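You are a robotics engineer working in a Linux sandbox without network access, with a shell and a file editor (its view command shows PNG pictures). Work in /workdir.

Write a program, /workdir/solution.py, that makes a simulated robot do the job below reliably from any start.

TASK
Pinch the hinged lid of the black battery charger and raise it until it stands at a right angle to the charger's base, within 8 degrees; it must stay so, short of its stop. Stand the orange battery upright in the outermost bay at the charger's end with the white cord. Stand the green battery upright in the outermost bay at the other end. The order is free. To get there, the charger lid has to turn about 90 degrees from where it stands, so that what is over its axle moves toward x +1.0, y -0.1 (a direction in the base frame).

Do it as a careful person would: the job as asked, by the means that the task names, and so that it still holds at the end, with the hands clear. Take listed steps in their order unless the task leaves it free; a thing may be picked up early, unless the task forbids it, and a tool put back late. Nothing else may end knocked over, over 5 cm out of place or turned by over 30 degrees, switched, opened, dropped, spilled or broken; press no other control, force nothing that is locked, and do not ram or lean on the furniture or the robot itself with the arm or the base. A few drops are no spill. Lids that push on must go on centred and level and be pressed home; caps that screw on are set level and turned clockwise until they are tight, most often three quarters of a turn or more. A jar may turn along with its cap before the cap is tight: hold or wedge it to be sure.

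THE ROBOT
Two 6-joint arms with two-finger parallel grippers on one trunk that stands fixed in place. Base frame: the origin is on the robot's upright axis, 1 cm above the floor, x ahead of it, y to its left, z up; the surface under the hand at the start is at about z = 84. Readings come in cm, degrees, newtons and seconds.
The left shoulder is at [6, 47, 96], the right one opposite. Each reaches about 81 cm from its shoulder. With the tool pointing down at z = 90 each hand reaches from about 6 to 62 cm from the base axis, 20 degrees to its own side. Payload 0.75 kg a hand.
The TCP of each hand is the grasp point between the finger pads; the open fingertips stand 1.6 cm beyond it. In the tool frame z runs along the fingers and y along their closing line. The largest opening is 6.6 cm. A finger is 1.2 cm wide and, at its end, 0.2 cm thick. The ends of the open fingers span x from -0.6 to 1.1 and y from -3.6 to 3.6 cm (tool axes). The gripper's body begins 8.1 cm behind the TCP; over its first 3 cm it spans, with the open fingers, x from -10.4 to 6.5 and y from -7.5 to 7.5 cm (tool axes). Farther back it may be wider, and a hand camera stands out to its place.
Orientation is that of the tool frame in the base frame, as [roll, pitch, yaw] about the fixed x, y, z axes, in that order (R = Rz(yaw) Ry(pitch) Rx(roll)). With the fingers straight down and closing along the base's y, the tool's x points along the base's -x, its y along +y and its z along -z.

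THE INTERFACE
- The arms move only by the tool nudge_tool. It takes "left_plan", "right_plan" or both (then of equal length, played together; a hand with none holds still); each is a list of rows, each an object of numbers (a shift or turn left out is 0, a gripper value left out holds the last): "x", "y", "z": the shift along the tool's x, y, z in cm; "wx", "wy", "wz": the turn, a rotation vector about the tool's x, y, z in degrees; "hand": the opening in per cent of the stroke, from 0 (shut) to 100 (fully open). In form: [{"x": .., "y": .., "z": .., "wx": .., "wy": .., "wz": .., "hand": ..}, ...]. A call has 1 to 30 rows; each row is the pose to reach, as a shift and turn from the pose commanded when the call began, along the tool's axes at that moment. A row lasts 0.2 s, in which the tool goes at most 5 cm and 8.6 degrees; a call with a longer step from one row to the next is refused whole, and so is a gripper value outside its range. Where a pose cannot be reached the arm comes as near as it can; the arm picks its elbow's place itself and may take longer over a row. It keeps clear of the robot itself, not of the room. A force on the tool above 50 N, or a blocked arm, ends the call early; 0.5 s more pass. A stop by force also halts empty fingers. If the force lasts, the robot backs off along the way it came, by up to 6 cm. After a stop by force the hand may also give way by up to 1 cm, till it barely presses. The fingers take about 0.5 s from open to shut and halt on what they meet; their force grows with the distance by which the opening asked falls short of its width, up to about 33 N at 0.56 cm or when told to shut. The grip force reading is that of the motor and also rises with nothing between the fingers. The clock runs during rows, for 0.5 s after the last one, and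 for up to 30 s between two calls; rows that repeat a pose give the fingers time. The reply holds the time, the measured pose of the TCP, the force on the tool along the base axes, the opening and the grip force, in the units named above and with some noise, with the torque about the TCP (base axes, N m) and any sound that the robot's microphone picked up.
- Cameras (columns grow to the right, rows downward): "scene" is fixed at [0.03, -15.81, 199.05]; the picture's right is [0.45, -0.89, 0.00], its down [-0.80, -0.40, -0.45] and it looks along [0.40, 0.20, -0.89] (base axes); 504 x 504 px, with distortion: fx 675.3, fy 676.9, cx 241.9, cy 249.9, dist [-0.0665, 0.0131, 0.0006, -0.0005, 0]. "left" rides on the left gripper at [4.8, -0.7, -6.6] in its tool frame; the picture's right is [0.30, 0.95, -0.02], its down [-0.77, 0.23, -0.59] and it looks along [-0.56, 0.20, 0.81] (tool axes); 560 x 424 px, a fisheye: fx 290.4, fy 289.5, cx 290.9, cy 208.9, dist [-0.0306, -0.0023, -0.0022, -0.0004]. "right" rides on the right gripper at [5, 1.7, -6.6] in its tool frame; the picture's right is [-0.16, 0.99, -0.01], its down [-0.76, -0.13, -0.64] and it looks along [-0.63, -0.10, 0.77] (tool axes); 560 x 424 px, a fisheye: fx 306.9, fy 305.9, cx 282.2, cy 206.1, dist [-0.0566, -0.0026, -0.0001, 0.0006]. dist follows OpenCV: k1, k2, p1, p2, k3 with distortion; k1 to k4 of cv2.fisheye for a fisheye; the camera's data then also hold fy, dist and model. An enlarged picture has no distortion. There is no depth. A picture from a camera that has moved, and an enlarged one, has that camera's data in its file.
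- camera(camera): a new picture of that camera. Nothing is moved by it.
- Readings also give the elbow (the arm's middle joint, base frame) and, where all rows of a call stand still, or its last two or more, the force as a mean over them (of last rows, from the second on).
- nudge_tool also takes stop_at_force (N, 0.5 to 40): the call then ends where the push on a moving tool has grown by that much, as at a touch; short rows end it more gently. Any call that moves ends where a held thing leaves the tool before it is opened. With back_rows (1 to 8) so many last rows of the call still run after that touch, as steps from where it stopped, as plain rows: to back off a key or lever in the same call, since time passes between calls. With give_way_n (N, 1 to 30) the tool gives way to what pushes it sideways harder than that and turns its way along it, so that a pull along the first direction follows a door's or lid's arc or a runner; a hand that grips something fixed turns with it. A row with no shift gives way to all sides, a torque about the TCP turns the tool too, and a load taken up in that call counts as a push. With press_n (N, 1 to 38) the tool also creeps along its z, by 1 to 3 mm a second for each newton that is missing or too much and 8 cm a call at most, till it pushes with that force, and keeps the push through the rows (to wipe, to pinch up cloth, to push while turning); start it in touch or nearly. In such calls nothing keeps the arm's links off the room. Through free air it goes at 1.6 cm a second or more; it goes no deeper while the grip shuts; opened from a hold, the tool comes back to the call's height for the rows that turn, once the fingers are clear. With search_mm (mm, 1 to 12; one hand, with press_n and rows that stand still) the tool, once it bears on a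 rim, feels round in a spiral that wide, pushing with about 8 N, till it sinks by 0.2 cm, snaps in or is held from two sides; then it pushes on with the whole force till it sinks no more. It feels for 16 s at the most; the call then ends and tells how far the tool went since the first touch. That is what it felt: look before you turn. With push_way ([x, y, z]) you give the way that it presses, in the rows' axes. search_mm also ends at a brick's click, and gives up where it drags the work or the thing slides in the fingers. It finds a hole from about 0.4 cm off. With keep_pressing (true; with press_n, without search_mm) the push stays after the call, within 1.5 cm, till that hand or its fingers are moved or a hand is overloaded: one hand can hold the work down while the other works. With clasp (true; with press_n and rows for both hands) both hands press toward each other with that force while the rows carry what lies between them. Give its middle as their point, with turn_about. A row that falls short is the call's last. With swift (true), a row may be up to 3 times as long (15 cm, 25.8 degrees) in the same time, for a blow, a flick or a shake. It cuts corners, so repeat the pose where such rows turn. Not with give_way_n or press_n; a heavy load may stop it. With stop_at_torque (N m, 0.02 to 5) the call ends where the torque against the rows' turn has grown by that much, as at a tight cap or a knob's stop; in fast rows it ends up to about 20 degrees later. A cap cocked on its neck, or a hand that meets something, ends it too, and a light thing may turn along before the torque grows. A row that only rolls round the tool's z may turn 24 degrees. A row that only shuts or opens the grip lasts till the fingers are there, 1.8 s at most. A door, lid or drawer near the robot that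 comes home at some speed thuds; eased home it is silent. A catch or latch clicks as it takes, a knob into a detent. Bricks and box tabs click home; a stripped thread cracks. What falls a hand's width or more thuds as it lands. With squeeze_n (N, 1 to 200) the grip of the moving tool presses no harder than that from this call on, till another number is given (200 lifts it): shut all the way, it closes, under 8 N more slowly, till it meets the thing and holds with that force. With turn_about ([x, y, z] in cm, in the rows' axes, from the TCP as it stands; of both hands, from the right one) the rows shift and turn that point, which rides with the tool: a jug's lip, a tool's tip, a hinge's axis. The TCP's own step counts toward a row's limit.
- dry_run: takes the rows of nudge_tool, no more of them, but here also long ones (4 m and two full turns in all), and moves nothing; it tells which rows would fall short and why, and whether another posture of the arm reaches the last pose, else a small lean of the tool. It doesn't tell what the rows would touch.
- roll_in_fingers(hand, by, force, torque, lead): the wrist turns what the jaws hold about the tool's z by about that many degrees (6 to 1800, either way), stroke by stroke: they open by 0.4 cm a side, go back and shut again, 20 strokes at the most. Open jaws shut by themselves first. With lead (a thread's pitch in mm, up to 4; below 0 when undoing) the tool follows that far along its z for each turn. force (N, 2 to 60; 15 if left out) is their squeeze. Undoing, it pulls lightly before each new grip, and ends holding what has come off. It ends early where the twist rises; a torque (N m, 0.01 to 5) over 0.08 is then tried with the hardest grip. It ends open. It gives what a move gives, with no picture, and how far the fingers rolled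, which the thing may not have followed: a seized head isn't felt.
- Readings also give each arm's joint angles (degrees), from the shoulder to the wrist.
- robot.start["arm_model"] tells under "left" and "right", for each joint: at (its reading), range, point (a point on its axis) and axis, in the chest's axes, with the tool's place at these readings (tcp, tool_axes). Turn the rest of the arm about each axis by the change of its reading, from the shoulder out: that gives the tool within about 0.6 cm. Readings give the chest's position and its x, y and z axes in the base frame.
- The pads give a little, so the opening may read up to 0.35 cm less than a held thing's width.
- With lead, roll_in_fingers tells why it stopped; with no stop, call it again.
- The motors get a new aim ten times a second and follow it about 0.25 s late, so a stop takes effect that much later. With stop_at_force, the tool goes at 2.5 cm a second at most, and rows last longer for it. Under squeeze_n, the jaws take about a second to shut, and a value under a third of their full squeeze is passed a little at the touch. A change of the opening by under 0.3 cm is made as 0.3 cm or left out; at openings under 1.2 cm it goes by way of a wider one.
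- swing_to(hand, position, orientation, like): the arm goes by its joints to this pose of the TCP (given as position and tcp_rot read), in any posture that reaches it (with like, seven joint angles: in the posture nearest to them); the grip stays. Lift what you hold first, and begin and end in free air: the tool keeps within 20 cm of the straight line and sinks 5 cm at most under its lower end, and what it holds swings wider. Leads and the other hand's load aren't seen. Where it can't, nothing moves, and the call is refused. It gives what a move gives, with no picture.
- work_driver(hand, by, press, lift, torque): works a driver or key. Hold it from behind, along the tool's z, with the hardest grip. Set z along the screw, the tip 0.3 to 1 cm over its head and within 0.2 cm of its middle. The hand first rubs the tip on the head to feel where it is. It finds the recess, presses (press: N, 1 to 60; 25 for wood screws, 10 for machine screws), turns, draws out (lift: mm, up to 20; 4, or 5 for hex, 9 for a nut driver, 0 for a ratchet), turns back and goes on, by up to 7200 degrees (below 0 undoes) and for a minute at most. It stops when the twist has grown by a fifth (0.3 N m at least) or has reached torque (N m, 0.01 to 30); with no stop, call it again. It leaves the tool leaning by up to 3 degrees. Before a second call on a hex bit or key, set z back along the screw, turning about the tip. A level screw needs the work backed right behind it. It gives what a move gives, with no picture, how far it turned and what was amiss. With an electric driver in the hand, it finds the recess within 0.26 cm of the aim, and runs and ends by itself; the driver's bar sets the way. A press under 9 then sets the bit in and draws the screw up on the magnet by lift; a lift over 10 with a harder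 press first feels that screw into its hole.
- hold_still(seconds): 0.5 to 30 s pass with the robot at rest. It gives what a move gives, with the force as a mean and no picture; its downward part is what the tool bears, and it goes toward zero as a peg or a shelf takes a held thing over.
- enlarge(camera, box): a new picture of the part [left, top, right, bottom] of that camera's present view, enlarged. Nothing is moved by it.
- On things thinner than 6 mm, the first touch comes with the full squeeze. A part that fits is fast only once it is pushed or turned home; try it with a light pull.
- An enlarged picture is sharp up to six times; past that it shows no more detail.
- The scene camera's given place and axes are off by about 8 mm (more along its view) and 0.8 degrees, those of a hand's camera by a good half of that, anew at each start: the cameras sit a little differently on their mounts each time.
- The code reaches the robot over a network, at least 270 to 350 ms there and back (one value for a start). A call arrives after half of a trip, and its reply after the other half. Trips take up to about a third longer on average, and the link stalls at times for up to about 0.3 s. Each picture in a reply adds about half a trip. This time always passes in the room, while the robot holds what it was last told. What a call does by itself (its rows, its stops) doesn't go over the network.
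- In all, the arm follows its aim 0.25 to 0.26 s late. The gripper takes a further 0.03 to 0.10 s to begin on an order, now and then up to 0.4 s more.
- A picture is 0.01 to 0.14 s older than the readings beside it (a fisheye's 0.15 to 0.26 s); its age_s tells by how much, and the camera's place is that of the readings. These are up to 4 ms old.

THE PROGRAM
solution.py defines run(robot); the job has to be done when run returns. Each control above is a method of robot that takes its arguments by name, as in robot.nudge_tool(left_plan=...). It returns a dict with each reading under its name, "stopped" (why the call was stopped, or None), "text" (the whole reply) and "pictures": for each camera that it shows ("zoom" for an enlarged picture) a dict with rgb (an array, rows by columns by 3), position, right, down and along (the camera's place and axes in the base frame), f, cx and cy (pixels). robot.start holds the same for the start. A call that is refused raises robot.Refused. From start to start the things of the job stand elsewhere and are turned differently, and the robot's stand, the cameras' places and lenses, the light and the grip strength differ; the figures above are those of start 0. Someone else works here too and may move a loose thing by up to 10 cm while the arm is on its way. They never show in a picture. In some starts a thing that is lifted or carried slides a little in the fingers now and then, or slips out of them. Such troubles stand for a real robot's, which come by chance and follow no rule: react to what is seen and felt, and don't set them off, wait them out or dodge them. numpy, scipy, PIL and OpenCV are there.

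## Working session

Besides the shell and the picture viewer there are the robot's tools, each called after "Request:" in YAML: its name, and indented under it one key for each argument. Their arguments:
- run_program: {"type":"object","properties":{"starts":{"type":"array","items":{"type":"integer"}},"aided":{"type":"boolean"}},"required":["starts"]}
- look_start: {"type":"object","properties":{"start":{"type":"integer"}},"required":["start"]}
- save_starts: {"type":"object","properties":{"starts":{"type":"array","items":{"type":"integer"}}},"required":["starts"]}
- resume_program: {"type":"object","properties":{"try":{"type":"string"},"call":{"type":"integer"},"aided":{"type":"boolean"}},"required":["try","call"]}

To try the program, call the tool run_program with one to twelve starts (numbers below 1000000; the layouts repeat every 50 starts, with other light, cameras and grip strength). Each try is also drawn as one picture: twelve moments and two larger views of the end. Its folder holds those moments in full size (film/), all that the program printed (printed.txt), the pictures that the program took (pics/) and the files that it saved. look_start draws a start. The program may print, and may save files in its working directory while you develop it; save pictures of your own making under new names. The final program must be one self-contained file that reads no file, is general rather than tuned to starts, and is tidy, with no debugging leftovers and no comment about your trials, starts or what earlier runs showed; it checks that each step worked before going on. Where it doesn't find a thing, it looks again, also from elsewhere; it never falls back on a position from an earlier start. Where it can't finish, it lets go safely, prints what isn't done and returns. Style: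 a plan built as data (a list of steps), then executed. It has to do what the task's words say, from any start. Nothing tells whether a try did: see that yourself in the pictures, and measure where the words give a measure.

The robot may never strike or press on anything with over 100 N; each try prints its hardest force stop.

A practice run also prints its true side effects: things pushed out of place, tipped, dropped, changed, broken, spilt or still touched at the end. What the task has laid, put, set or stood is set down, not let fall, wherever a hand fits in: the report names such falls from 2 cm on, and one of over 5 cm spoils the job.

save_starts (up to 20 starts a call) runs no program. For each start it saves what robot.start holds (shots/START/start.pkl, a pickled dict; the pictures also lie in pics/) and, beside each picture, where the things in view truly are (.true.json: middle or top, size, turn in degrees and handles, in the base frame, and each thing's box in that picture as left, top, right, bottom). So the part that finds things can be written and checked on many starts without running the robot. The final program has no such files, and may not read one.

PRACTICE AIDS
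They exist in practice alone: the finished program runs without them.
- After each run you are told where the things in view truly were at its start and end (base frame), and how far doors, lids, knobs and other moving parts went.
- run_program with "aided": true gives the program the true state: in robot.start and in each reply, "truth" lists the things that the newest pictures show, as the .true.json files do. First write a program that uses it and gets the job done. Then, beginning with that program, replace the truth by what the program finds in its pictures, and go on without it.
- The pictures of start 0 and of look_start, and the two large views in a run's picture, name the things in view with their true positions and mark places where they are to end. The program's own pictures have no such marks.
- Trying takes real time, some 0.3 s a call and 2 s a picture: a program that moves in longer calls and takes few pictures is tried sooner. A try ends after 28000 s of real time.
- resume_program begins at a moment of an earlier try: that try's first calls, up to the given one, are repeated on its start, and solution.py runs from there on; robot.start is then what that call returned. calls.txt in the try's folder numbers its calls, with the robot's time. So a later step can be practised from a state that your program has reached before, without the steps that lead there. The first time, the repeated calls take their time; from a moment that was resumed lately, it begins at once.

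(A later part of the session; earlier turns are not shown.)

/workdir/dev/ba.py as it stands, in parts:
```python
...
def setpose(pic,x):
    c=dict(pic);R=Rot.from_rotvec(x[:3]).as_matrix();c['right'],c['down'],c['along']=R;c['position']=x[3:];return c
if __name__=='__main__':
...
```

View /workdir/pics/a.png

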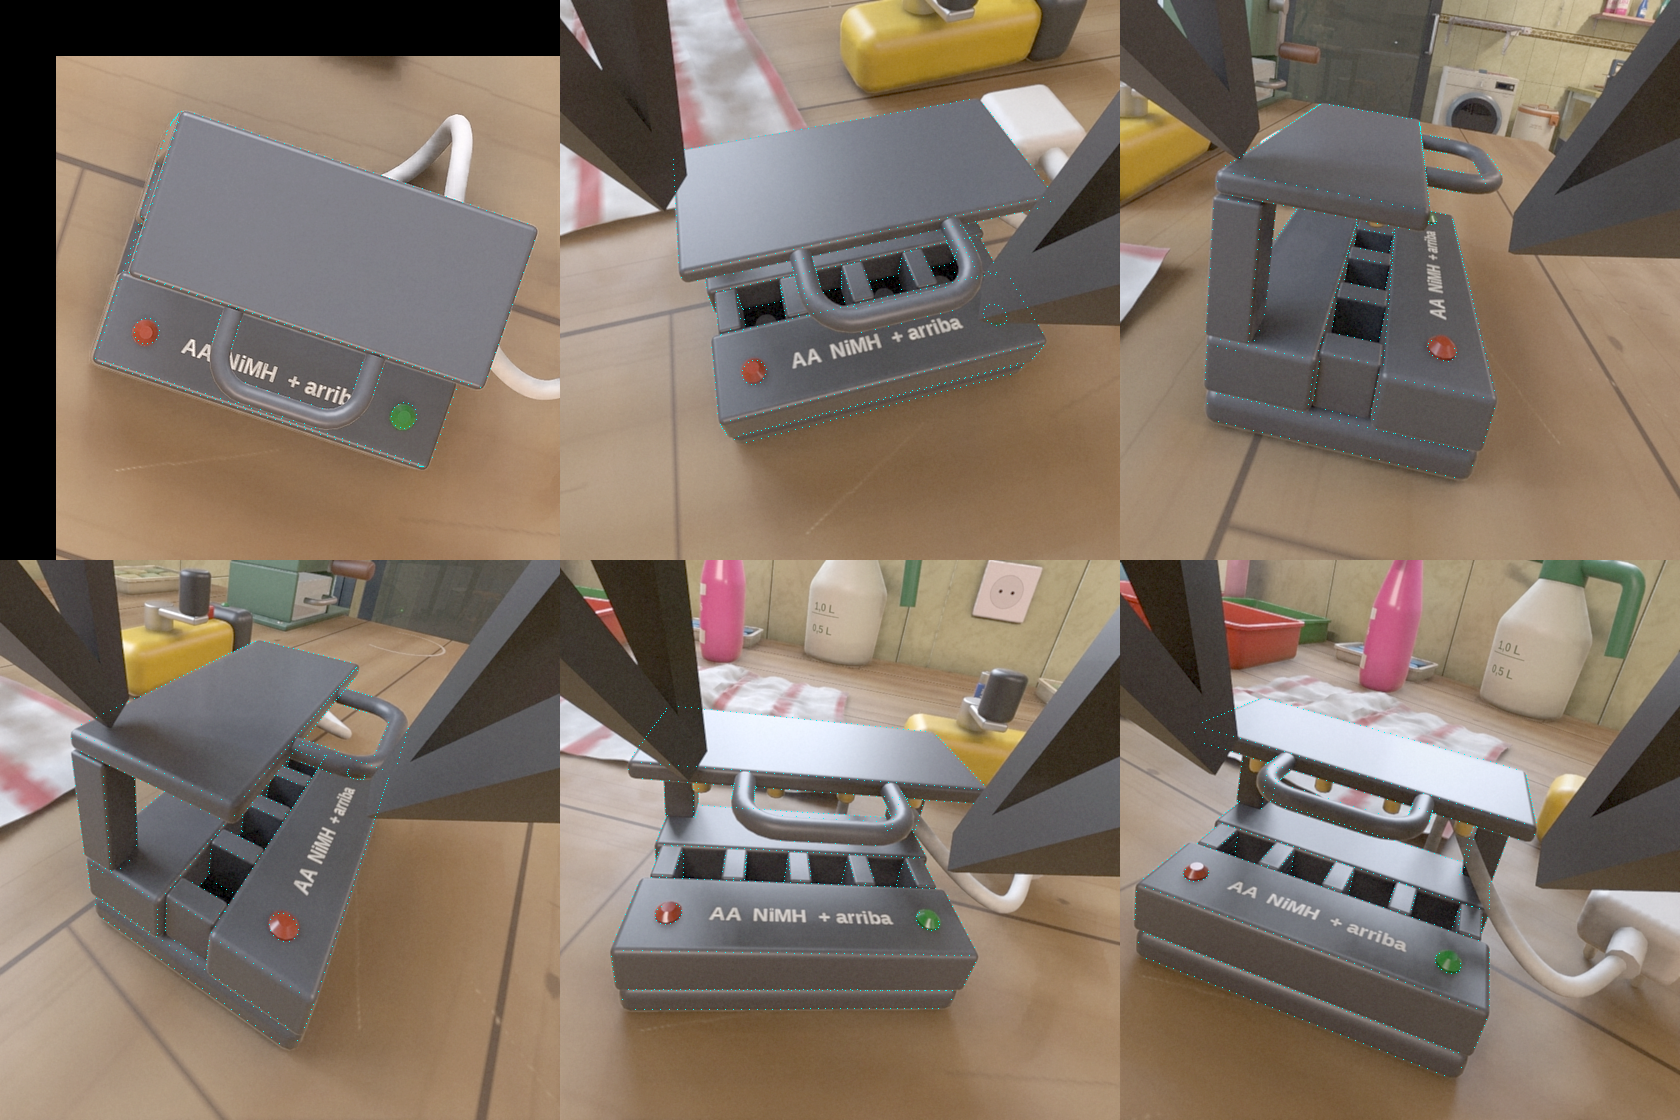

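```bash
cd /workdir && cat > dev/vis.py <<'E'
import cv2
import numpy as np
from scipy.spatial import ConvexHull
from scipy.spatial.transform import Rotation

# ---------------------------------------------------------------- geometry

EX, EY, EZ = np.eye(3)


def unit(v):
    v = np.asarray(v, float)
    return v / (np.linalg.norm(v, axis=-1, keepdims=True) + 1e-12)


def norm(v):
    return float(np.linalg.norm(v))


def turn(vector):
    """Rotation matrix of a rotation vector in degrees."""
    return Rotation.from_rotvec(vector, degrees=True).as_matrix()


def turn_vector(matrix):
    return Rotation.from_matrix(matrix[:3, :3]).as_rotvec(degrees=True)


def angle(a, b):
    return float(np.degrees(np.arctan2(norm(np.cross(a, b)), np.dot(a, b))))


def turn_onto(a, b):
    """The least rotation that takes direction a to direction b."""
    return turn(unit(np.cross(a, b)) * angle(a, b))


def frame(place=(0, 0, 0), axes=None):
    pose = np.eye(4)
    pose[:3, 3] = place
    if axes is not None:
        pose[:3, :3] = axes
    return pose


def inv(pose):
    return frame(-pose[:3, :3].T @ pose[:3, 3], pose[:3, :3].T)


def apply(pose, points):
    return np.asarray(points, float) @ pose[:3, :3].T + pose[:3, 3]


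def about(point, matrix):
    """The motion that turns space by a rotation matrix about a point."""
    point = np.asarray(point, float)
    return frame(point - matrix @ point, matrix)


# ---------------------------------------------------------------- shapes

def corners(low, high):
    return np.array([[x, y, z] for x in (low[0], high[0]) for y in (low[1], high[1])
                     for z in (low[2], high[2])], float)


class Solid:
    """A convex body that can hide edges."""

    def __init__(self, points):
        self.points = np.asarray(points, float)
        self.planes = np.unique(ConvexHull(self.points).equations.round(5), axis=0)

    def moved(self, pose):
        return Solid(apply(pose, self.points))

    def hides(self, points, eye, margin=0.0):
        way = unit(eye - points) @ self.planes[:, :3].T
        room = margin - self.planes[:, 3] - points @ self.planes[:, :3].T
        reach = room / np.where(np.abs(way) < 1e-9, 1e-9, way)
        enters = np.where(way <= -1e-9, reach, -np.inf).max(1)
        leaves = np.where(way > -1e-9, reach, np.inf).min(1)
        return (leaves > np.maximum(enters, 0.45)) & (enters < np.linalg.norm(eye - points, axis=1))


class Shape:
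    """Points on the edges of a thing.

    A row holds the point, the edge's direction, the normals of the two faces that meet
    there, the radius to which the edge is rounded, and a weight.
    """

    SPACING = 0.25

    def __init__(self):
        self.rows = np.zeros((0, 14))
        self.solids = []

    def add(self, points, along, face_a, face_b, radius=0.0, weight=1.0):
        parts = np.broadcast_arrays(points, along, face_a, face_b)
        extra = np.tile([radius, weight], (len(points), 1))
        self.rows = np.vstack([self.rows, np.hstack([*parts, extra])])

    def edge(self, start, end, face_a, face_b, radius=0.0, weight=1.0):
        start, span = np.asarray(start, float), np.subtract(end, start)
        count = max(2, int(norm(span) / self.SPACING))
        points = start + np.outer((np.arange(count) + 0.5) / count, span)
        self.add(points, unit(span), face_a, face_b, radius, weight)

    def box(self, low, high, radius, weight=1.0):
        low, high = np.minimum(low, high), np.maximum(low, high)
        middle, half = (low + high) / 2, (high - low) / 2
        self.solids.append(Solid(corners(low, high)))
        for along, one, two in ((EX, EY, EZ), (EY, EZ, EX), (EZ, EX, EY)):
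            for a in (one, -one):
                for b in (two, -two):
                    centre, arm = middle + (a + b) * (half - radius), along * (half - 0.2)
                    self.edge(centre - arm, centre + arm, a, b, radius, weight)

    def tube(self, start, end, radius, weight=1.0):
        for side in (radius, -radius):
            self.edge(start, end, 0 * EX, 0 * EX, side, weight)

    def ring(self, centre, radius, face, count=16, weight=1.0):
        phase = np.arange(count) * 2 * np.pi / count
        out = np.outer(np.cos(phase), EX) + np.outer(np.sin(phase), EY)
        self.add(centre + radius * out, np.cross(EZ, out), out, out if face is None else face,
                 0.0, weight)

    def join(self, other, pose):
        rows = other.rows.copy()
        rows[:, :12] = (rows[:, :12].reshape(-1, 3) @ pose[:3, :3].T).reshape(-1, 12)
        rows[:, :3] += pose[:3, 3]
        self.rows = np.vstack([self.rows, rows])
        self.solids += [solid.moved(pose) for solid in other.solids]
        return self

    def outline(self, eye):
        """The edge points that show from eye, with their directions and weights."""
        point, along, a, b = (self.rows[:, k:k + 3] for k in (0, 3, 6, 9))
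        radius, weight = self.rows[:, 12:13], self.rows[:, 13]
        sight = eye - point
        sees_a, sees_b = (sight * a).sum(1) > 0, (sight * b).sum(1) > 0
        rim = unit(np.cross(along, sight))
        rim[(rim * (a + b)).sum(1) < 0] *= -1
        crease = sees_a & sees_b
        point = point + radius * np.where(crease[:, None], unit(a + b), rim)
        weight = np.where(crease & (radius[:, 0] > 0), 0.5 * weight, weight)
        shown = sees_a | sees_b | ~a.any(1)
        for solid in self.solids:
            shown[shown] = ~solid.hides(point[shown], eye)
        return point[shown], along[shown], weight[shown]


# The charger's frame: origin under its middle, x toward the hinge, y along the row of bays.
DECK, BAY_FLOOR, OUTER_BAY = 3.0, 1.2, 3.6
HINGE = np.array([3.75, 0.0, 7.2])
HANDLE = np.array([-3.4, 0.0, 7.2])
LAMPS = np.array([[-2.44, 4.2, DECK], [-2.44, -4.2, DECK]])


def base_shape():
    shape = Shape()
    shape.box((-3.72, -5.45, 0.0), (3.72, 5.45, BAY_FLOOR), 0.25, 0.5)
    for side in (1, -1):
        shape.box((0.8 * side, -5.5, BAY_FLOOR), (3.75 * side, 5.5, DECK), 0.17)
        shape.box((2.55, 4.3 * side, DECK - 0.4), (3.75, 5.5 * side, 6.85), 0.14)
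    for y in (-4.8, -2.4, 0.0, 2.4, 4.8):
        shape.box((-0.8, y - 0.4, BAY_FLOOR), (0.8, y + 0.4, DECK), 0.08)
    for lamp in LAMPS:
        shape.ring(lamp + 0.02 * EZ, 0.39, None, weight=2.0)
    return shape


def lid_shape():
    shape = Shape()
    shape.box((-1.2, -5.5, 6.9), (3.75, 5.5, 7.5), 0.12)
    shape.tube(HANDLE - 1.3 * EY, HANDLE + 1.3 * EY, 0.3)
    for y in (2.2, -2.2):
        shape.tube((-2.5, y, HANDLE[2]), (-1.4, y, HANDLE[2]), 0.3)
    return shape


def lid_turn(degrees):
    return about(HINGE, turn(degrees * EY))


def charger_shape(lid_angle):
    return base_shape().join(lid_shape(), lid_turn(lid_angle))


# ---------------------------------------------------------------- pictures

class Picture:
    """A picture, its lens, the camera's pose as read, and the solids that block its view."""

    def __init__(self, data):
        self.rgb = np.ascontiguousarray(data["rgb"], np.uint8)
        self.size = np.array(self.rgb.shape[1::-1])
        self.pose = frame(data["position"], Rotation.from_matrix(
            np.column_stack([data["right"], data["down"], data["along"]])).as_matrix())
        self.focal = np.array([data["f"], data.get("fy", data["f"])], float)
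        self.centre = np.array([data["cx"], data["cy"]], float)
        self.lens, self.dist = data.get("model"), np.asarray(data.get("dist", []), float)
        self.log = cv2.GaussianBlur(np.log(self.rgb.astype(np.float32) + 12), (0, 0), 0.9)
        self.blockers = []

    def project(self, points):
        x, y, z = np.moveaxis(np.asarray(points, float), -1, 0)
        k = self.dist
        if self.lens == "fisheye":
            off = np.hypot(x, y) + 1e-12
            theta = np.arctan2(off, z)
            scale = theta * np.polyval([*k[::-1], 1], theta ** 2) / off
            u, v = x * scale, y * scale
        else:
            u, v = x / np.maximum(z, 1e-3), y / np.maximum(z, 1e-3)
            if k.size:
                r2 = np.minimum(u * u + v * v, 1.0)
                scale = np.polyval([k[4], k[1], k[0], 1], r2)
                u, v = (u * scale + 2 * k[2] * u * v + k[3] * (r2 + 2 * u * u),
                        v * scale + 2 * k[3] * u * v + k[2] * (r2 + 2 * v * v))
        return np.stack([u, v], -1) * self.focal + self.centre

    def rays(self, pixels):
        flat = ((np.asarray(pixels, float) - self.centre) / self.focal).reshape(-1, 1, 2)
        if self.lens == "fisheye":
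            flat = cv2.fisheye.undistortPoints(flat, np.eye(3), self.dist)
        elif self.dist.size:
            flat = cv2.undistortPoints(flat, np.eye(3), self.dist)
        return unit(np.column_stack([flat[:, 0], np.ones(len(flat))]))

    def shows(self, points, border=4):
        pixels = self.project(points)
        shown = ((pixels > border) & (pixels < self.size - 1 - border)).all(1) & (points[:, 2] > 1)
        for solid, margin in self.blockers:
            shown &= ~solid.hides(points, np.zeros(3), margin)
        return shown

    def trace(self, points, along):
        """Pixels of edge points, and the edges' unit normals in the picture."""
        pixels = self.project(points)
        tangent = unit(self.project(points + 0.01 * along) - pixels)
        return pixels, tangent[:, ::-1] * [1, -1]


def sample(image, pixels):
    return cv2.remap(image, np.asarray(pixels, np.float32), None, cv2.INTER_CUBIC,
                     borderMode=cv2.BORDER_REPLICATE)


def edge_field(image, floor):
    """Edge directions as doubled-angle complex numbers, near unit length on clear edges."""
    slope = (cv2.Sobel(image, cv2.CV_32F, 1, 0) + 1j * cv2.Sobel(image, cv2.CV_32F, 0, 1)) / 8
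    return (slope ** 2).sum(2) / ((np.abs(slope) ** 2).sum(2) + floor ** 2)


def find_edges(image, pixels, normals, span):
    """For each pixel, the offset to the best edge along its normal, and that edge's contrast."""
    step = max(0.5, span / 12)
    count = int(span / step) + 2
    offsets = step * np.arange(-count, count + 1)
    line = pixels[:, None] + offsets[:, None] * normals[:, None]
    beside = (normals[:, ::-1] * [1, -1])[:, None]
    profile = sum(sample(image, line + k * beside) for k in (-1.5, 0, 1.5)) / 3
    contrast = np.linalg.norm(profile[:, 2:] - profile[:, :-2], axis=2) / (2 * step)
    offsets = offsets[2:-2]
    left, here, right = contrast[:, :-2], contrast[:, 1:-1], contrast[:, 2:]
    peaks = np.where((here >= left) & (here > right), here, 0)
    best = (peaks / (peaks + 0.12) * np.exp(-0.5 * (offsets / span) ** 2)).argmax(1)
    at = np.arange(len(best)), best
    refine = 0.5 * (right - left)[at] / np.maximum((2 * here - left - right)[at], 1e-6)
    return offsets[best] + step * np.clip(refine, -0.5, 0.5), peaks[at]


# ---------------------------------------------------------------- fitting shapes to pictures

def shifted(pose, change, pivot):
    """A pose changed by a shift and a turn about pivot, both in its own axes."""
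    return pose @ frame(change[:3]) @ about(pivot, turn(change[3:]))


def visible_outline(picture, shape, pose):
    """The part of a shape's outline that a picture shows, with the shape at pose in the camera."""
    point, along, weight = shape.outline(inv(pose)[:3, 3])
    shown = picture.shows(apply(pose, point))
    return point[shown], along[shown], weight[shown]


class Fit:
    """Fits a shape's pose to the edges in one or more pictures.

    views pairs each picture with the pose that the shape is expected to have in its camera.
    spread tells how far off that may be: three shifts, and three turns about pivot.
    """

    def __init__(self, shape, views, spread, pivot):
        self.shape, self.views = shape, views
        self.spread, self.pivot = np.asarray(spread, float) + 1e-6, np.asarray(pivot, float)

    def scale(self, picture, pose):
        return picture.focal[0] / norm(apply(pose, self.pivot))

    def match(self, change, span):
        """Edge offsets in cm, their derivatives by the change, contrasts and weights."""
        found = [(np.zeros(0), np.zeros((0, 6)), np.zeros(0), np.zeros(0))]
        for picture, expected in self.views:
            pose = shifted(expected, change, self.pivot)
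            point, along, weight = visible_outline(picture, self.shape, pose)
            if len(point) < 4:
                continue
            scale = self.scale(picture, pose)
            pixels, normals = picture.trace(apply(pose, point), along @ pose[:3, :3].T)
            offset, contrast = find_edges(picture.log, pixels, normals, max(1.5, span * scale))
            slopes = [((picture.project(apply(shifted(expected, change + step, self.pivot), point))
                        - pixels) * normals).sum(1) for step in 1e-3 * np.eye(6)]
            found.append((offset / scale, np.column_stack(slopes) * 1e3 / scale, contrast, weight))
        return [np.concatenate(part) for part in zip(*found)]

    def refine(self, change, spans):
        """Returns the improved change, the share of the outline that is seen, and its length."""
        for span in spans:
            offset, slopes, contrast, weight = self.match(change, span)
            clear = contrast ** 2 / (contrast ** 2 + 0.05 ** 2)
            step, width = np.zeros(6), 0.35 * span
            for _ in range(6):
                close = 1 / (1 + ((offset - slopes @ step) / width) ** 2)
                weighed = slopes.T * (weight * clear * close / (3 * width) ** 2)
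                step = np.linalg.solve(weighed @ slopes + np.diag(self.spread ** -2),
                                       weighed @ offset - change * self.spread ** -2)
            change = change + step
        hit = np.exp(-0.5 * ((offset - slopes @ step) / (0.45 * span)) ** 2)
        return change, float((weight * clear * hit).sum() / (weight.sum() + 3)), weight.sum()

    def guesses(self, count, cell):
        """Slides the outline, variously turned and scaled, over the first view; best first."""
        picture, expected = self.views[0]
        scale = self.scale(picture, expected)
        shrink = min(1.0, 1 / (cell * scale))
        small = cv2.resize(picture.log, None, fx=shrink, fy=shrink, interpolation=cv2.INTER_AREA)
        reach = int(2.5 * self.spread[:3].max() * scale * shrink) + 2
        field = np.pad(edge_field(cv2.GaussianBlur(small, (0, 0), 0.6), 0.1), reach + 1)
        windows = np.lib.stride_tricks.sliding_window_view(field, (2 * reach + 1,) * 2)
        point, along, weight = self.shape.outline(inv(expected)[:3, 3])
        every = slice(None, None, 1 + len(point) // 250)
        point, along, weight = point[every], along[every], weight[every]
        sight = unit(self.pivot - inv(expected)[:3, 3])
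        dice, found = np.random.default_rng(0), []
        for k in range(count):
            change = dice.normal(size=6) * self.spread * (k > 0)
            change[:3] = sight * (change[:3] @ sight)
            pose = shifted(expected, change, self.pivot)
            shown = picture.shows(apply(pose, point))
            pixels, normals = picture.trace(apply(pose, point[shown]), along[shown] @ pose[:3, :3].T)
            u, v = np.floor((pixels + 0.5) * shrink).astype(int).T + 1
            want = (weight[shown] * (normals @ [1, -1j]) ** 2).astype(field.dtype)
            score = np.tensordot(want, windows[v, u], 1).real
            slide = np.array(np.unravel_index(score.argmax(), score.shape)[::-1]) - reach
            middle = apply(pose, self.pivot)
            there = picture.rays(picture.project(middle) + slide / shrink)[0] * norm(middle)
            change[:3] += (there - middle) @ expected[:3, :3]
            found.append((score.max(), change))
        return [change for _, change in sorted(found, key=lambda item: -item[0])]

    def solve(self, guesses):
        """The best of the guesses after refining: the correction to the pose, and its support."""
        rough = [self.refine(change, (0.3, 0.2, 0.12)) for change in guesses]
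        change = max(rough, key=lambda item: item[1])[0]
        change, support, _ = self.refine(change, (0.15, 0.1, 0.08, 0.08))
        return shifted(np.eye(4), change, self.pivot), support

    def search(self, count=150, keep=6, cell=0.18):
        return self.solve([np.zeros(6)] + self.guesses(count, cell)[:keep])
E
cat > dev/util.py <<'E'
import json,pickle,numpy as np,cv2
from PIL import Image
np.set_printoptions(precision=2, suppress=True, linewidth=170)
def load(f):
    d=json.load(open(f[:-4]+'.json')); d={k:(np.array(v) if isinstance(v,list) else v) for k,v in d.items()}
    d['rgb']=np.array(Image.open(f).convert('RGB')); return d
def start(s): return pickle.load(open(f'/workdir/shots/{s}/start.pkl','rb'))
def bright(rgb,g=.65): return (255*(rgb/255)**g).astype(np.uint8)
def dots(im,uv,col=(0,255,255),r=1):
    for u,v in uv: cv2.circle(im,(int(round(u)),int(round(v))),r,col,-1)
    return im
def sheet(ims,cols,out='/workdir/pics/a.png',size=None,flip=True):
    if flip: ims=[i[::-1,::-1] for i in ims]
    if size: ims=[cv2.resize(i,None,fx=size/i.shape[1],fy=size/i.shape[1],interpolation=cv2.INTER_AREA) for i in ims]
    h=max(i.shape[0] for i in ims);w=max(i.shape[1] for i in ims);rows=(len(ims)+cols-1)//cols
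    m=np.zeros((h*rows,w*cols,3),np.uint8)
    for k,i in enumerate(ims): m[(k//cols)*h:(k//cols)*h+i.shape[0],(k%cols)*w:(k%cols)*w+i.shape[1]]=i
    Image.fromarray(m).save(out)
E
cat > dev/fing.py <<'E'
import sys; sys.path.insert(0,'dev')
from vis import *
from util import *
from scipy.optimize import least_squares
log=pickle.load(open('runs/004_start4/log.pkl','rb'))
def tool(r,h): return frame(r[h+'_position'],Rotation.from_euler('xyz',r[h+'_tcp_rot'],degrees=True).as_matrix())
L=[r for n,r in log if n=='left_fing'];R=[r for n,r in log if n=='right_fing']
D=[('left',L[0],(0,0),[(1,(179,224),(191,203),[(183,0)],[(100,153),(55,103)]),(-1,(373,290),(376,264),[(440,135),(490,50)],[(559,268)])]),
('left',L[2],(560,0),[(1,(811,250),(821,225),[(829,90)],[(720,180),(655,122)]),(-1,(857,266),(865,238),[(920,95)],[(940,255),(1020,236)])]),
('right',R[2],(1120,504),[(1,(1374,810),(1369,782),[(1320,620)],[(1290,795),(1228,782)]),(-1,(1421,796),(1412,768),[(1418,600)],[(1480,755),(1558,686)])])]
def f(z):
    out=[]
    for h,r,o,fs in D:
        pic=Picture(r['pictures'][h]);M=inv(tool(r,h))@pic.pose;M[:3,3]+=z[3:6] if h=='left' else z[6:9];g=r[h+'_finger_gap']/2+z[9]
        ray=lambda p: M[:3,:3]@pic.rays(np.array([559,423])-(np.array(p)-o))[0]
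        for s,a,b,e1,e2 in fs:
            A=np.array([.6,s*g,1.6]);B=np.array([-.6,s*g,1.6+z[10]])
            out+=list(unit(A-M[:3,3])-ray(a))+list(unit(B-M[:3,3])-ray(b))
            for p in e1: out.append(unit(np.cross(B-M[:3,3],[z[0],0,-1]))@ray(p))
            for p in e2: out.append(unit(np.cross(A+[0,s*.1,0]-M[:3,3],[z[1],s*z[2],-1]))@ray(p))
    return np.array(out)*300
s=least_squares(f,np.r_[-.1,.2,.4,np.zeros(8)]);print(s.x.round(3).tolist(),s.fun.round(1))
E
python3 dev/fing.py
```

```text
Traceback (most recent call last):
  File "/workdir/dev/fing.py", line 22, in <module>
    s=least_squares(f,np.r_[-.1,.2,.4,np.zeros(8)]);print(s.x.round(3).tolist(),s.fun.round(1))
  File "/workdir/dev/fing.py", line 14, in f
    pic=Picture(r['pictures'][h]);M=inv(tool(r,h))@pic.pose;M[:3,3]+=z[3:6] if h=='left' else z[6:9];g=r[h+'_finger_gap']/2+z[9]
                                        ~~~~^^^^^
  File "/workdir/dev/fing.py", line 6, in tool
    def tool(r,h): return frame(r[h+'_position'],Rotation.from_euler('xyz',r[h+'_tcp_rot'],degrees=True).as_matrix())
                                ~^^^^^^^^^^^^^^^
KeyError: 'left_position'
```

```bash
cd /workdir && sed -i "s/M=inv(tool(r,h))@pic.pose/M=inv(tool(log[0][1],h))@Picture(log[0][1]['pictures'][h]).pose/; s/g=r\[h+'_finger_gap'\]\/2/g=(6.6 if o==(0,0) else 1.49)\/2/" dev/fing.py && echo "print(L[0].keys())" >> dev/fing.py && python3 dev/fing.py
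```

```text
[-0.145, 0.028, 0.798, 0.232, 0.525, -0.849, -0.507, 0.056, -1.324, 0.222, 0.249] [  0.5  -0.2   0.3  -1.9  -3.5   0.6   1.1   2.    5.2   0.2   1.7   0.6  -1.4   1.5  -0.4  -8.7   4.6   6.2   1.1   6.3  -0.7   0.4   3.7  -0.5  -2.4  -4.4  -7.6   0.4
  -2.8   0.2   1.3  -4.2   0.8   6.7  -2.4  -6.5  -2.1   6.7  -0.5  -2.4   9.5  -0.7 -10.8   0.8  -2.3  -0.4  -1.5  -0.5   0.6   1.2   0.6   3.   -0.4  -5.6]
dict_keys(['stopped', 'text', 'taken', 'truth', 'pictures'])
```

```bash
cd /workdir && cat > dev/fing.py <<'E'
import sys; sys.path.insert(0,'dev')
from vis import *
from util import *
from scipy.optimize import least_squares
log=pickle.load(open('runs/004_start4/log.pkl','rb'))
def tool(r,h): return frame(r[h+'_position'],Rotation.from_euler('xyz',r[h+'_tcp_rot'],degrees=True).as_matrix())
S=log[0][1];PC={h:Picture(S['pictures'][h]) for h in['left','right']};HE={h:inv(tool(S,h))@PC[h].pose for h in PC}
print(HE)
D=[('left',6.6,(0,0),[(1,(179,224),(191,203),[(183,0)],[(100,153),(55,103)]),(-1,(373,290),(376,264),[(440,135),(490,50)],[(559,268)])]),
('left',1.49,(560,0),[(1,(811,250),(821,225),[(829,90)],[(720,180),(655,122)]),(-1,(857,266),(865,238),[(920,95)],[(940,255),(1020,236)])]),
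('right',1.49,(1120,504),[(1,(1374,810),(1369,782),[(1320,620)],[(1290,795),(1228,782)]),(-1,(1421,796),(1412,768),[(1418,600)],[(1480,755),(1558,686)])])]
for h,g,o,fs in D:
    for s,a,b,e1,e2 in fs:
        for p in(a,b):
            d=HE[h][:3,:3]@PC[h].rays(np.array([559,423])-(np.array(p)-o))[0];c=HE[h][:3,3]
            print(h,g,s,c+d*(1.6-c[2])/d[2])
ims=[]
for n,r in log:
    if n.endswith('_fing'):
        h=n[:-5];im=bright(r['pictures'][h]['rgb'],.5);ims.append(im)
sheet([ims[0],ims[1],ims[2],ims[3]],2,size=900)
E
python3 dev/fing.py
```

```text
{'left': array([[ 0.34, -0.79, -0.52,  4.43],
       [ 0.94,  0.31,  0.15, -1.47],
       [ 0.05, -0.54,  0.84, -6.67],
       [ 0.  ,  0.  ,  0.  ,  1.  ]]), 'right': array([[-0.3 , -0.75, -0.59,  4.76],
       [ 0.95, -0.21, -0.22,  1.21],
       [ 0.04, -0.63,  0.78, -6.56],
       [ 0.  ,  0.  ,  0.  ,  1.  ]])}
left 6.6 1 [0.73 2.59 1.6 ]
left 6.6 1 [-0.16  2.61  1.6 ]
left 6.6 -1 [ 0.73 -3.87  1.6 ]
left 6.6 -1 [-0.16 -3.79  1.6 ]
left 1.49 1 [0.72 0.07 1.6 ]
left 1.49 1 [-0.22  0.1   1.6 ]
left 1.49 -1 [ 0.73 -1.4   1.6 ]
left 1.49 -1 [-0.27 -1.36  1.6 ]
right 1.49 1 [1.68 0.76 1.6 ]
right 1.49 1 [0.77 0.67 1.6 ]
right 1.49 -1 [ 1.63 -0.66  1.6 ]
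right 1.49 -1 [ 0.66 -0.71  1.6 ]
```

View /workdir/pics/a.png

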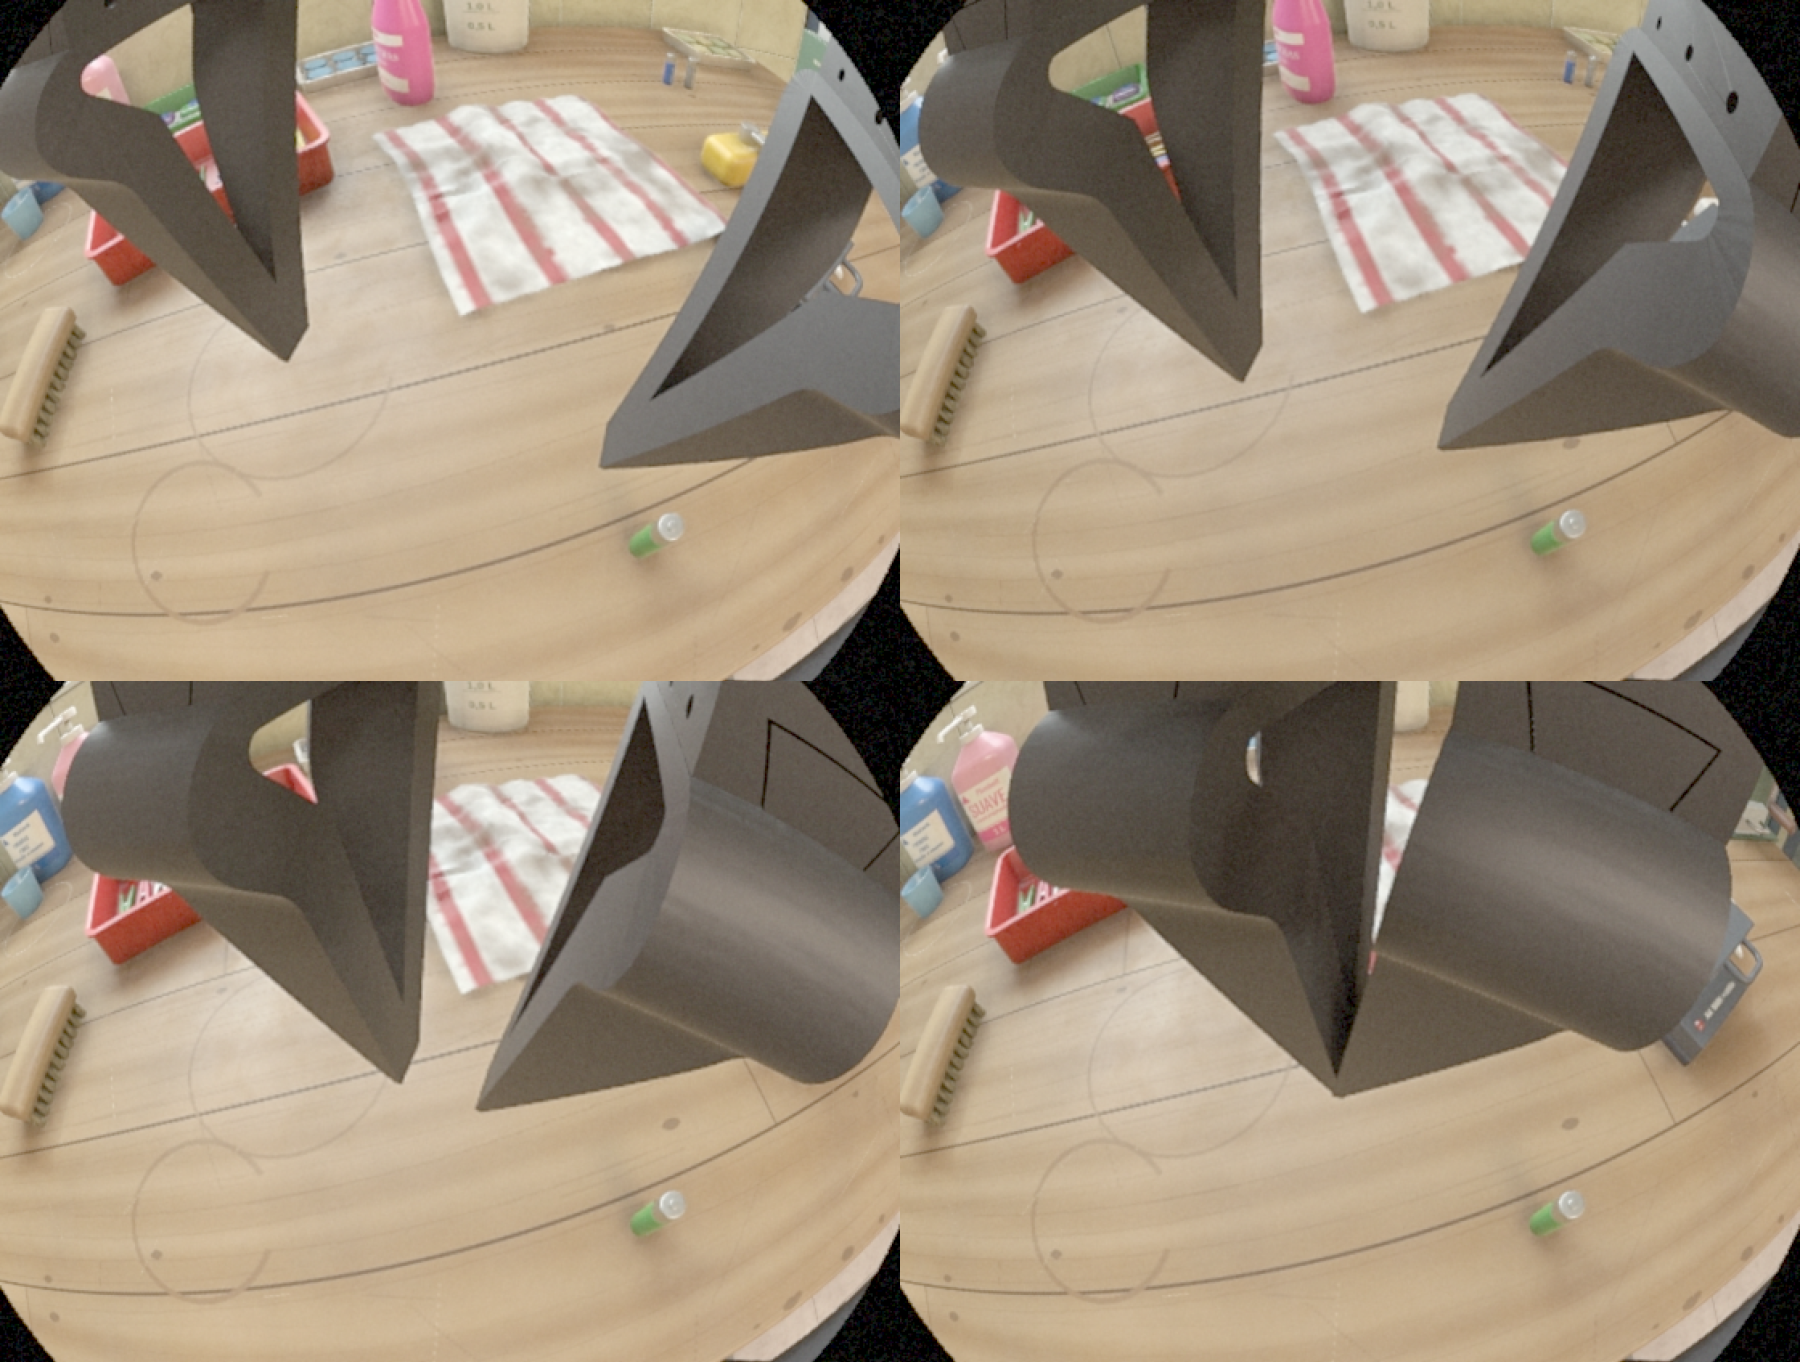

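```bash
cd /workdir && cat > dev/fing2.py <<'E'
exec(open('dev/fing.py').read().split("print(HE)")[0])
O=[(6.6,(0,0),1,dict(A=(289,361),B=(308,324),X=(274,281),C=(121,183))),(6.6,(0,0),-1,dict(A=(601,467),B=(607,424),X=(652,399),C=(805,390),E=(812,91),F=(800,72))),
(3.99,(900,0),1,dict(A=(1243,381),B=(1262,342),X=(1235,297),C=(1088,197),D=(1000,186),G=(922,140))),(3.99,(900,0),-1,dict(A=(1438,448),B=(1447,408),X=(1481,377),C=(1603,349),D=(1730,408),E=(1634,52),F=(1625,30))),
(1.49,(0,681),1,dict(A=(402,1083),B=(419,1044),X=(402,998),C=(290,897),D=(177,888),G=(66,830))),(1.49,(0,681),-1,dict(A=(476,1109),B=(490,1066),C=(580,983),D=(745,1057),G=(860,1060))),
(0,(900,681),1,dict(C=(1272,917),D=(1127,906),G=(1013,835))),(0,(900,681),-1,dict(C=(1378,950),D=(1565,1031),G=(1675,1025)))]
h='left';c=HE[h][:3,3]
for n in 'ABXCDEFG':
    A=np.zeros((3,3));b=np.zeros(3);Ls=[]
    for g,o,s,m in O:
        if n in m:
            d=HE[h][:3,:3]@PC[h].rays(np.array([559.5,423.5])-(np.array(m[n])+.5-o)*560/900)[0]
            e=c+[0,.65,0]-[0,s*g/2,0];e=e*[1,s,1];d=d*[1,s,1];M=np.eye(3)-np.outer(d,d);A+=M;b+=M@e;Ls.append((M,e))
    p=np.linalg.solve(A,b);print(n,p,np.array([norm(M@(p-e)) for M,e in Ls]))
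E
python3 dev/fing2.py
```

```text
A [ 0.69 -0.01  1.71] [0.02 0.02 0.03 0.02 0.03 0.01]
B [-0.19 -0.04  1.58] [0.02 0.07 0.05 0.07 0.05 0.02]
X [ 0.16  0.14 -0.24] [0.04 0.07 0.05 0.05 0.08]
C [ 1.91  0.45 -3.85] [0.01 0.14 0.08 0.07 0.09 0.05 0.05 0.04]
D [ 2.    2.02 -3.77] [0.09 0.05 0.08 0.07 0.1  0.02]
E [-2.07  0.66 -5.33] [0.04 0.04]
F [-2.53  0.57 -5.46] [0.01 0.01]
G [ 2.7   2.23 -5.05] [0.08 0.02 0.02 0.01 0.05]
```

```bash
cd /workdir && cat > dev/fing3.py <<'E'
import sys,time; sys.path.insert(0,'dev')
from vis import *
from util import *
from scipy.optimize import least_squares
def tool(r,h): return frame(r[h+'_position'],Rotation.from_euler('xyz',r[h+'_tcp_rot'],degrees=True).as_matrix())
V=np.array([[.7,0,1.65],[-.2,0,1.58],[-1.55,.35,-2.5],[.7,.07,1.65],[1.7,1.56,-2.5]])
def fs(gap,V):
    sh=Shape()
    for s in(1,-1):
        v=(V+[0,gap/2,0])*[1,s,1]
        for (a,b),w in zip([(0,1),(1,2),(3,4)],(4,1,1)):
            pts=np.linspace(v[a],v[b],16 if w==1 else 6)[1:-1];sh.add(pts,unit(v[b]-v[a]),0*EX,0*EX,0,w)
    return sh
data=[]
t=time.time()
for s in range(40):
    d=start(s)
    for h in['left','right']:
        pic=Picture(d['pictures'][h]);E=inv(pic.pose)@tool(d,h)
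        F=Fit(fs(6.6,V),[(pic,E)],[.5,.5,.4,.5,.5,.5],[0,0,0])
        c,sup=F.search(20,4,.1);data.append([pic,E,c,sup,6.6]);pic.rgb=None
log=pickle.load(open('runs/004_start4/log.pkl','rb'));S=log[0][1]
for h in['left','right']:
    E=inv(Picture(S['pictures'][h]).pose)@tool(S,h)
print(time.time()-t)
C=np.array([np.r_[c[:3,3],turn_vector(c),sup] for _,_,c,sup,_ in data]);print(C.mean(0),C.std(0),np.sort(C[:,-1]))
for it in range(4):
    H=np.eye(15)*30;b=np.zeros(15);rs=[]
    for D in data:
        pic,E,c,sup,g=D
        if sup<.4: continue
        ch=np.r_[c[:3,3],turn_vector(c)];F=Fit(fs(g,V),[(pic,E)],[.5,.5,.4,.5,.5,.5],[0,0,0])
        ch,D[3],_=F.refine(ch,(.08,.06));D[2]=shifted(np.eye(4),ch,np.zeros(3))
        off,J,con,w=F.match(ch,.08)
        if len(off)!=len(F.shape.rows):continue
        P=E@D[2];px,n=pic.trace(apply(P,F.shape.rows[:,:3]),F.shape.rows[:,3:6]@P[:3,:3].T);sc=F.scale(pic,P)
        K=np.column_stack([((pic.project(apply(P,fs(g,V+1e-3*e.reshape(5,3)).rows[:,:3]))-px)*n).sum(1)*1e3/sc for e in np.eye(15)])
        W=1/(1+(off/.02)**2)/.03**2;A=np.hstack([J,K]);N=A.T@(A*W[:,None]);r=A.T@(W*off);N[:6,:6]+=np.diag(1/np.array([.35,.35,.35,.4,.4,.4])**2);r[:6]-=ch/np.array([.35,.35,.35,.4,.4,.4])**2
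        G=N[6:,:6]@np.linalg.inv(N[:6,:6]);H+=N[6:,6:]-G@N[:6,6:];b+=r[6:]-G@r[:6];rs.append(off)
    V=V+np.linalg.solve(H,b).reshape(5,3);print(V.round(3).tolist(),np.median(np.abs(rs)))
C=np.array([np.r_[c[:3,3],turn_vector(c),sup] for _,_,c,sup,_ in data]);print(C.mean(0),C.std(0),abs(C).max(0),np.sort(C[:,-1]))
E
python3 dev/fing3.py
```

```text
2.435014486312866
[ 0.12  0.05  0.07 -0.02  0.09  0.02  0.81] [0.36 0.28 0.43 0.2  0.06 0.28 0.07] [0.38 0.46 0.57 0.76 0.76 0.77 0.79 0.79 0.79 0.79 0.8  0.8  0.8  0.8  0.8  0.81 0.81 0.81 0.81 0.81 0.81 0.81 0.81 0.81 0.81 0.81 0.81 0.82 0.82 0.82 0.82 0.82 0.82
 0.82 0.82 0.82 0.83 0.83 0.83 0.83 0.83 0.83 0.83 0.83 0.83 0.83 0.83 0.83 0.83 0.84 0.84 0.84 0.84 0.84 0.84 0.84 0.84 0.84 0.84 0.84 0.84 0.84 0.85 0.85 0.85 0.85
 0.85 0.85 0.85 0.85 0.86 0.86 0.86 0.86 0.86 0.86 0.86 0.86 0.87 0.87]
[[0.723, -0.12, 1.346], [0.039, -0.128, 1.35], [-1.379, 0.265, -2.564], [0.869, 0.009, 1.669], [1.746, 1.68, -2.445]] 0.01550058079537247
[[0.723, -0.188, 1.196], [0.17, -0.198, 1.177], [-1.209, 0.184, -2.633], [0.956, -0.116, 1.636], [1.818, 1.574, -2.472]] 0.005579688060560525
[[0.729, -0.244, 1.051], [0.258, -0.255, 1.03], [-1.093, 0.12, -2.681], [1.001, -0.222, 1.602], [1.862, 1.471, -2.505]] 0.004338705647129182
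[[0.736, -0.297, 0.915], [0.326, -0.302, 0.906], [-1.004, 0.069, -2.718], [1.038, -0.32, 1.568], [1.896, 1.382, -2.532]] 0.004053516864156517
[ 0.02  0.05 -0.03  0.03 -0.    0.01  0.85] [0.35 0.26 0.4  0.16 0.09 0.18 0.15] [0.92 0.64 1.03 0.41 0.23 0.39 0.94] [0.29 0.36 0.36 0.38 0.49 0.52 0.53 0.58 0.66 0.67 0.72 0.76 0.83 0.84 0.85 0.85 0.85 0.86 0.88 0.88 0.88 0.89 0.89 0.89 0.89 0.89 0.89 0.89 0.89 0.89 0.9  0.9  0.9
 0.9  0.91 0.91 0.91 0.91 0.91 0.91 0.91 0.91 0.91 0.91 0.91 0.91 0.92 0.92 0.92 0.92 0.92 0.92 0.92 0.92 0.92 0.92 0.92 0.92 0.92 0.92 0.92 0.92 0.92 0.92 0.93 0.93
 0.93 0.93 0.93 0.93 0.93 0.93 0.93 0.94 0.94 0.94 0.94 0.94 0.94 0.94]
```

```bash
cd /workdir && sed -i "s/^V=np.array.*/V=np.array([[.8,0,1.65],[-.1,0,1.58],[-1.45,.35,-2.5],[.8,.07,1.65],[1.8,1.56,-2.5]])/; s/H=np.eye(15)\*30/H=np.diag([1e8,1e8,1e8,1e3,1e4,1e8,1e3,1e3,1e8,1e8,1e3,1e8,1e3,1e3,1e8])/; s/F.search(20,4,.1)/F.search(30,8,.1)/" dev/fing3.py && python3 dev/fing3.py
```

```text
3.3416175842285156
[ 0.03  0.05  0.06 -0.03  0.09  0.03  0.82] [0.37 0.28 0.44 0.2  0.06 0.28 0.07] [0.38 0.46 0.76 0.76 0.77 0.78 0.79 0.79 0.79 0.8  0.8  0.8  0.8  0.8  0.8  0.81 0.81 0.81 0.81 0.81 0.81 0.81 0.81 0.81 0.81 0.81 0.82 0.82 0.82 0.82 0.82 0.82 0.82
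 0.82 0.82 0.82 0.82 0.82 0.83 0.83 0.83 0.83 0.83 0.83 0.83 0.83 0.83 0.84 0.84 0.84 0.84 0.84 0.84 0.84 0.84 0.84 0.84 0.84 0.84 0.84 0.84 0.84 0.84 0.84 0.85 0.85
 0.85 0.85 0.85 0.85 0.85 0.86 0.86 0.86 0.86 0.86 0.86 0.86 0.86 0.87]
[[0.8, 0.0, 1.65], [-0.146, -0.025, 1.58], [-1.515, 0.331, -2.5], [0.8, 0.112, 1.65], [1.738, 1.657, -2.5]] 0.01548223347080389
[[0.8, -0.0, 1.65], [-0.139, -0.033, 1.58], [-1.55, 0.34, -2.5], [0.8, 0.132, 1.65], [1.71, 1.733, -2.5]] 0.004225885555175375
[[0.8, -0.0, 1.65], [-0.134, -0.035, 1.58], [-1.57, 0.351, -2.5], [0.8, 0.147, 1.65], [1.694, 1.786, -2.5]] 0.003736290307538398
[[0.8, -0.0, 1.65], [-0.13, -0.034, 1.58], [-1.584, 0.36, -2.5], [0.8, 0.161, 1.65], [1.686, 1.823, -2.5]] 0.0038048113666815718
[ 0.06  0.05 -0.02  0.02  0.01  0.04  0.9 ] [0.37 0.28 0.44 0.18 0.1  0.21 0.08] [1.02 0.74 1.13 0.5  0.26 0.45 0.95] [0.38 0.48 0.8  0.83 0.84 0.84 0.85 0.85 0.86 0.86 0.86 0.87 0.88 0.88 0.88 0.89 0.89 0.89 0.89 0.89 0.89 0.9  0.9  0.9  0.9  0.9  0.9  0.91 0.91 0.91 0.91 0.91 0.91
 0.91 0.91 0.91 0.91 0.91 0.92 0.92 0.92 0.92 0.92 0.92 0.92 0.92 0.92 0.92 0.92 0.92 0.92 0.92 0.92 0.92 0.93 0.93 0.93 0.93 0.93 0.93 0.93 0.93 0.93 0.93 0.93 0.93
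 0.93 0.94 0.94 0.94 0.94 0.94 0.94 0.94 0.94 0.94 0.94 0.94 0.95 0.95]
```

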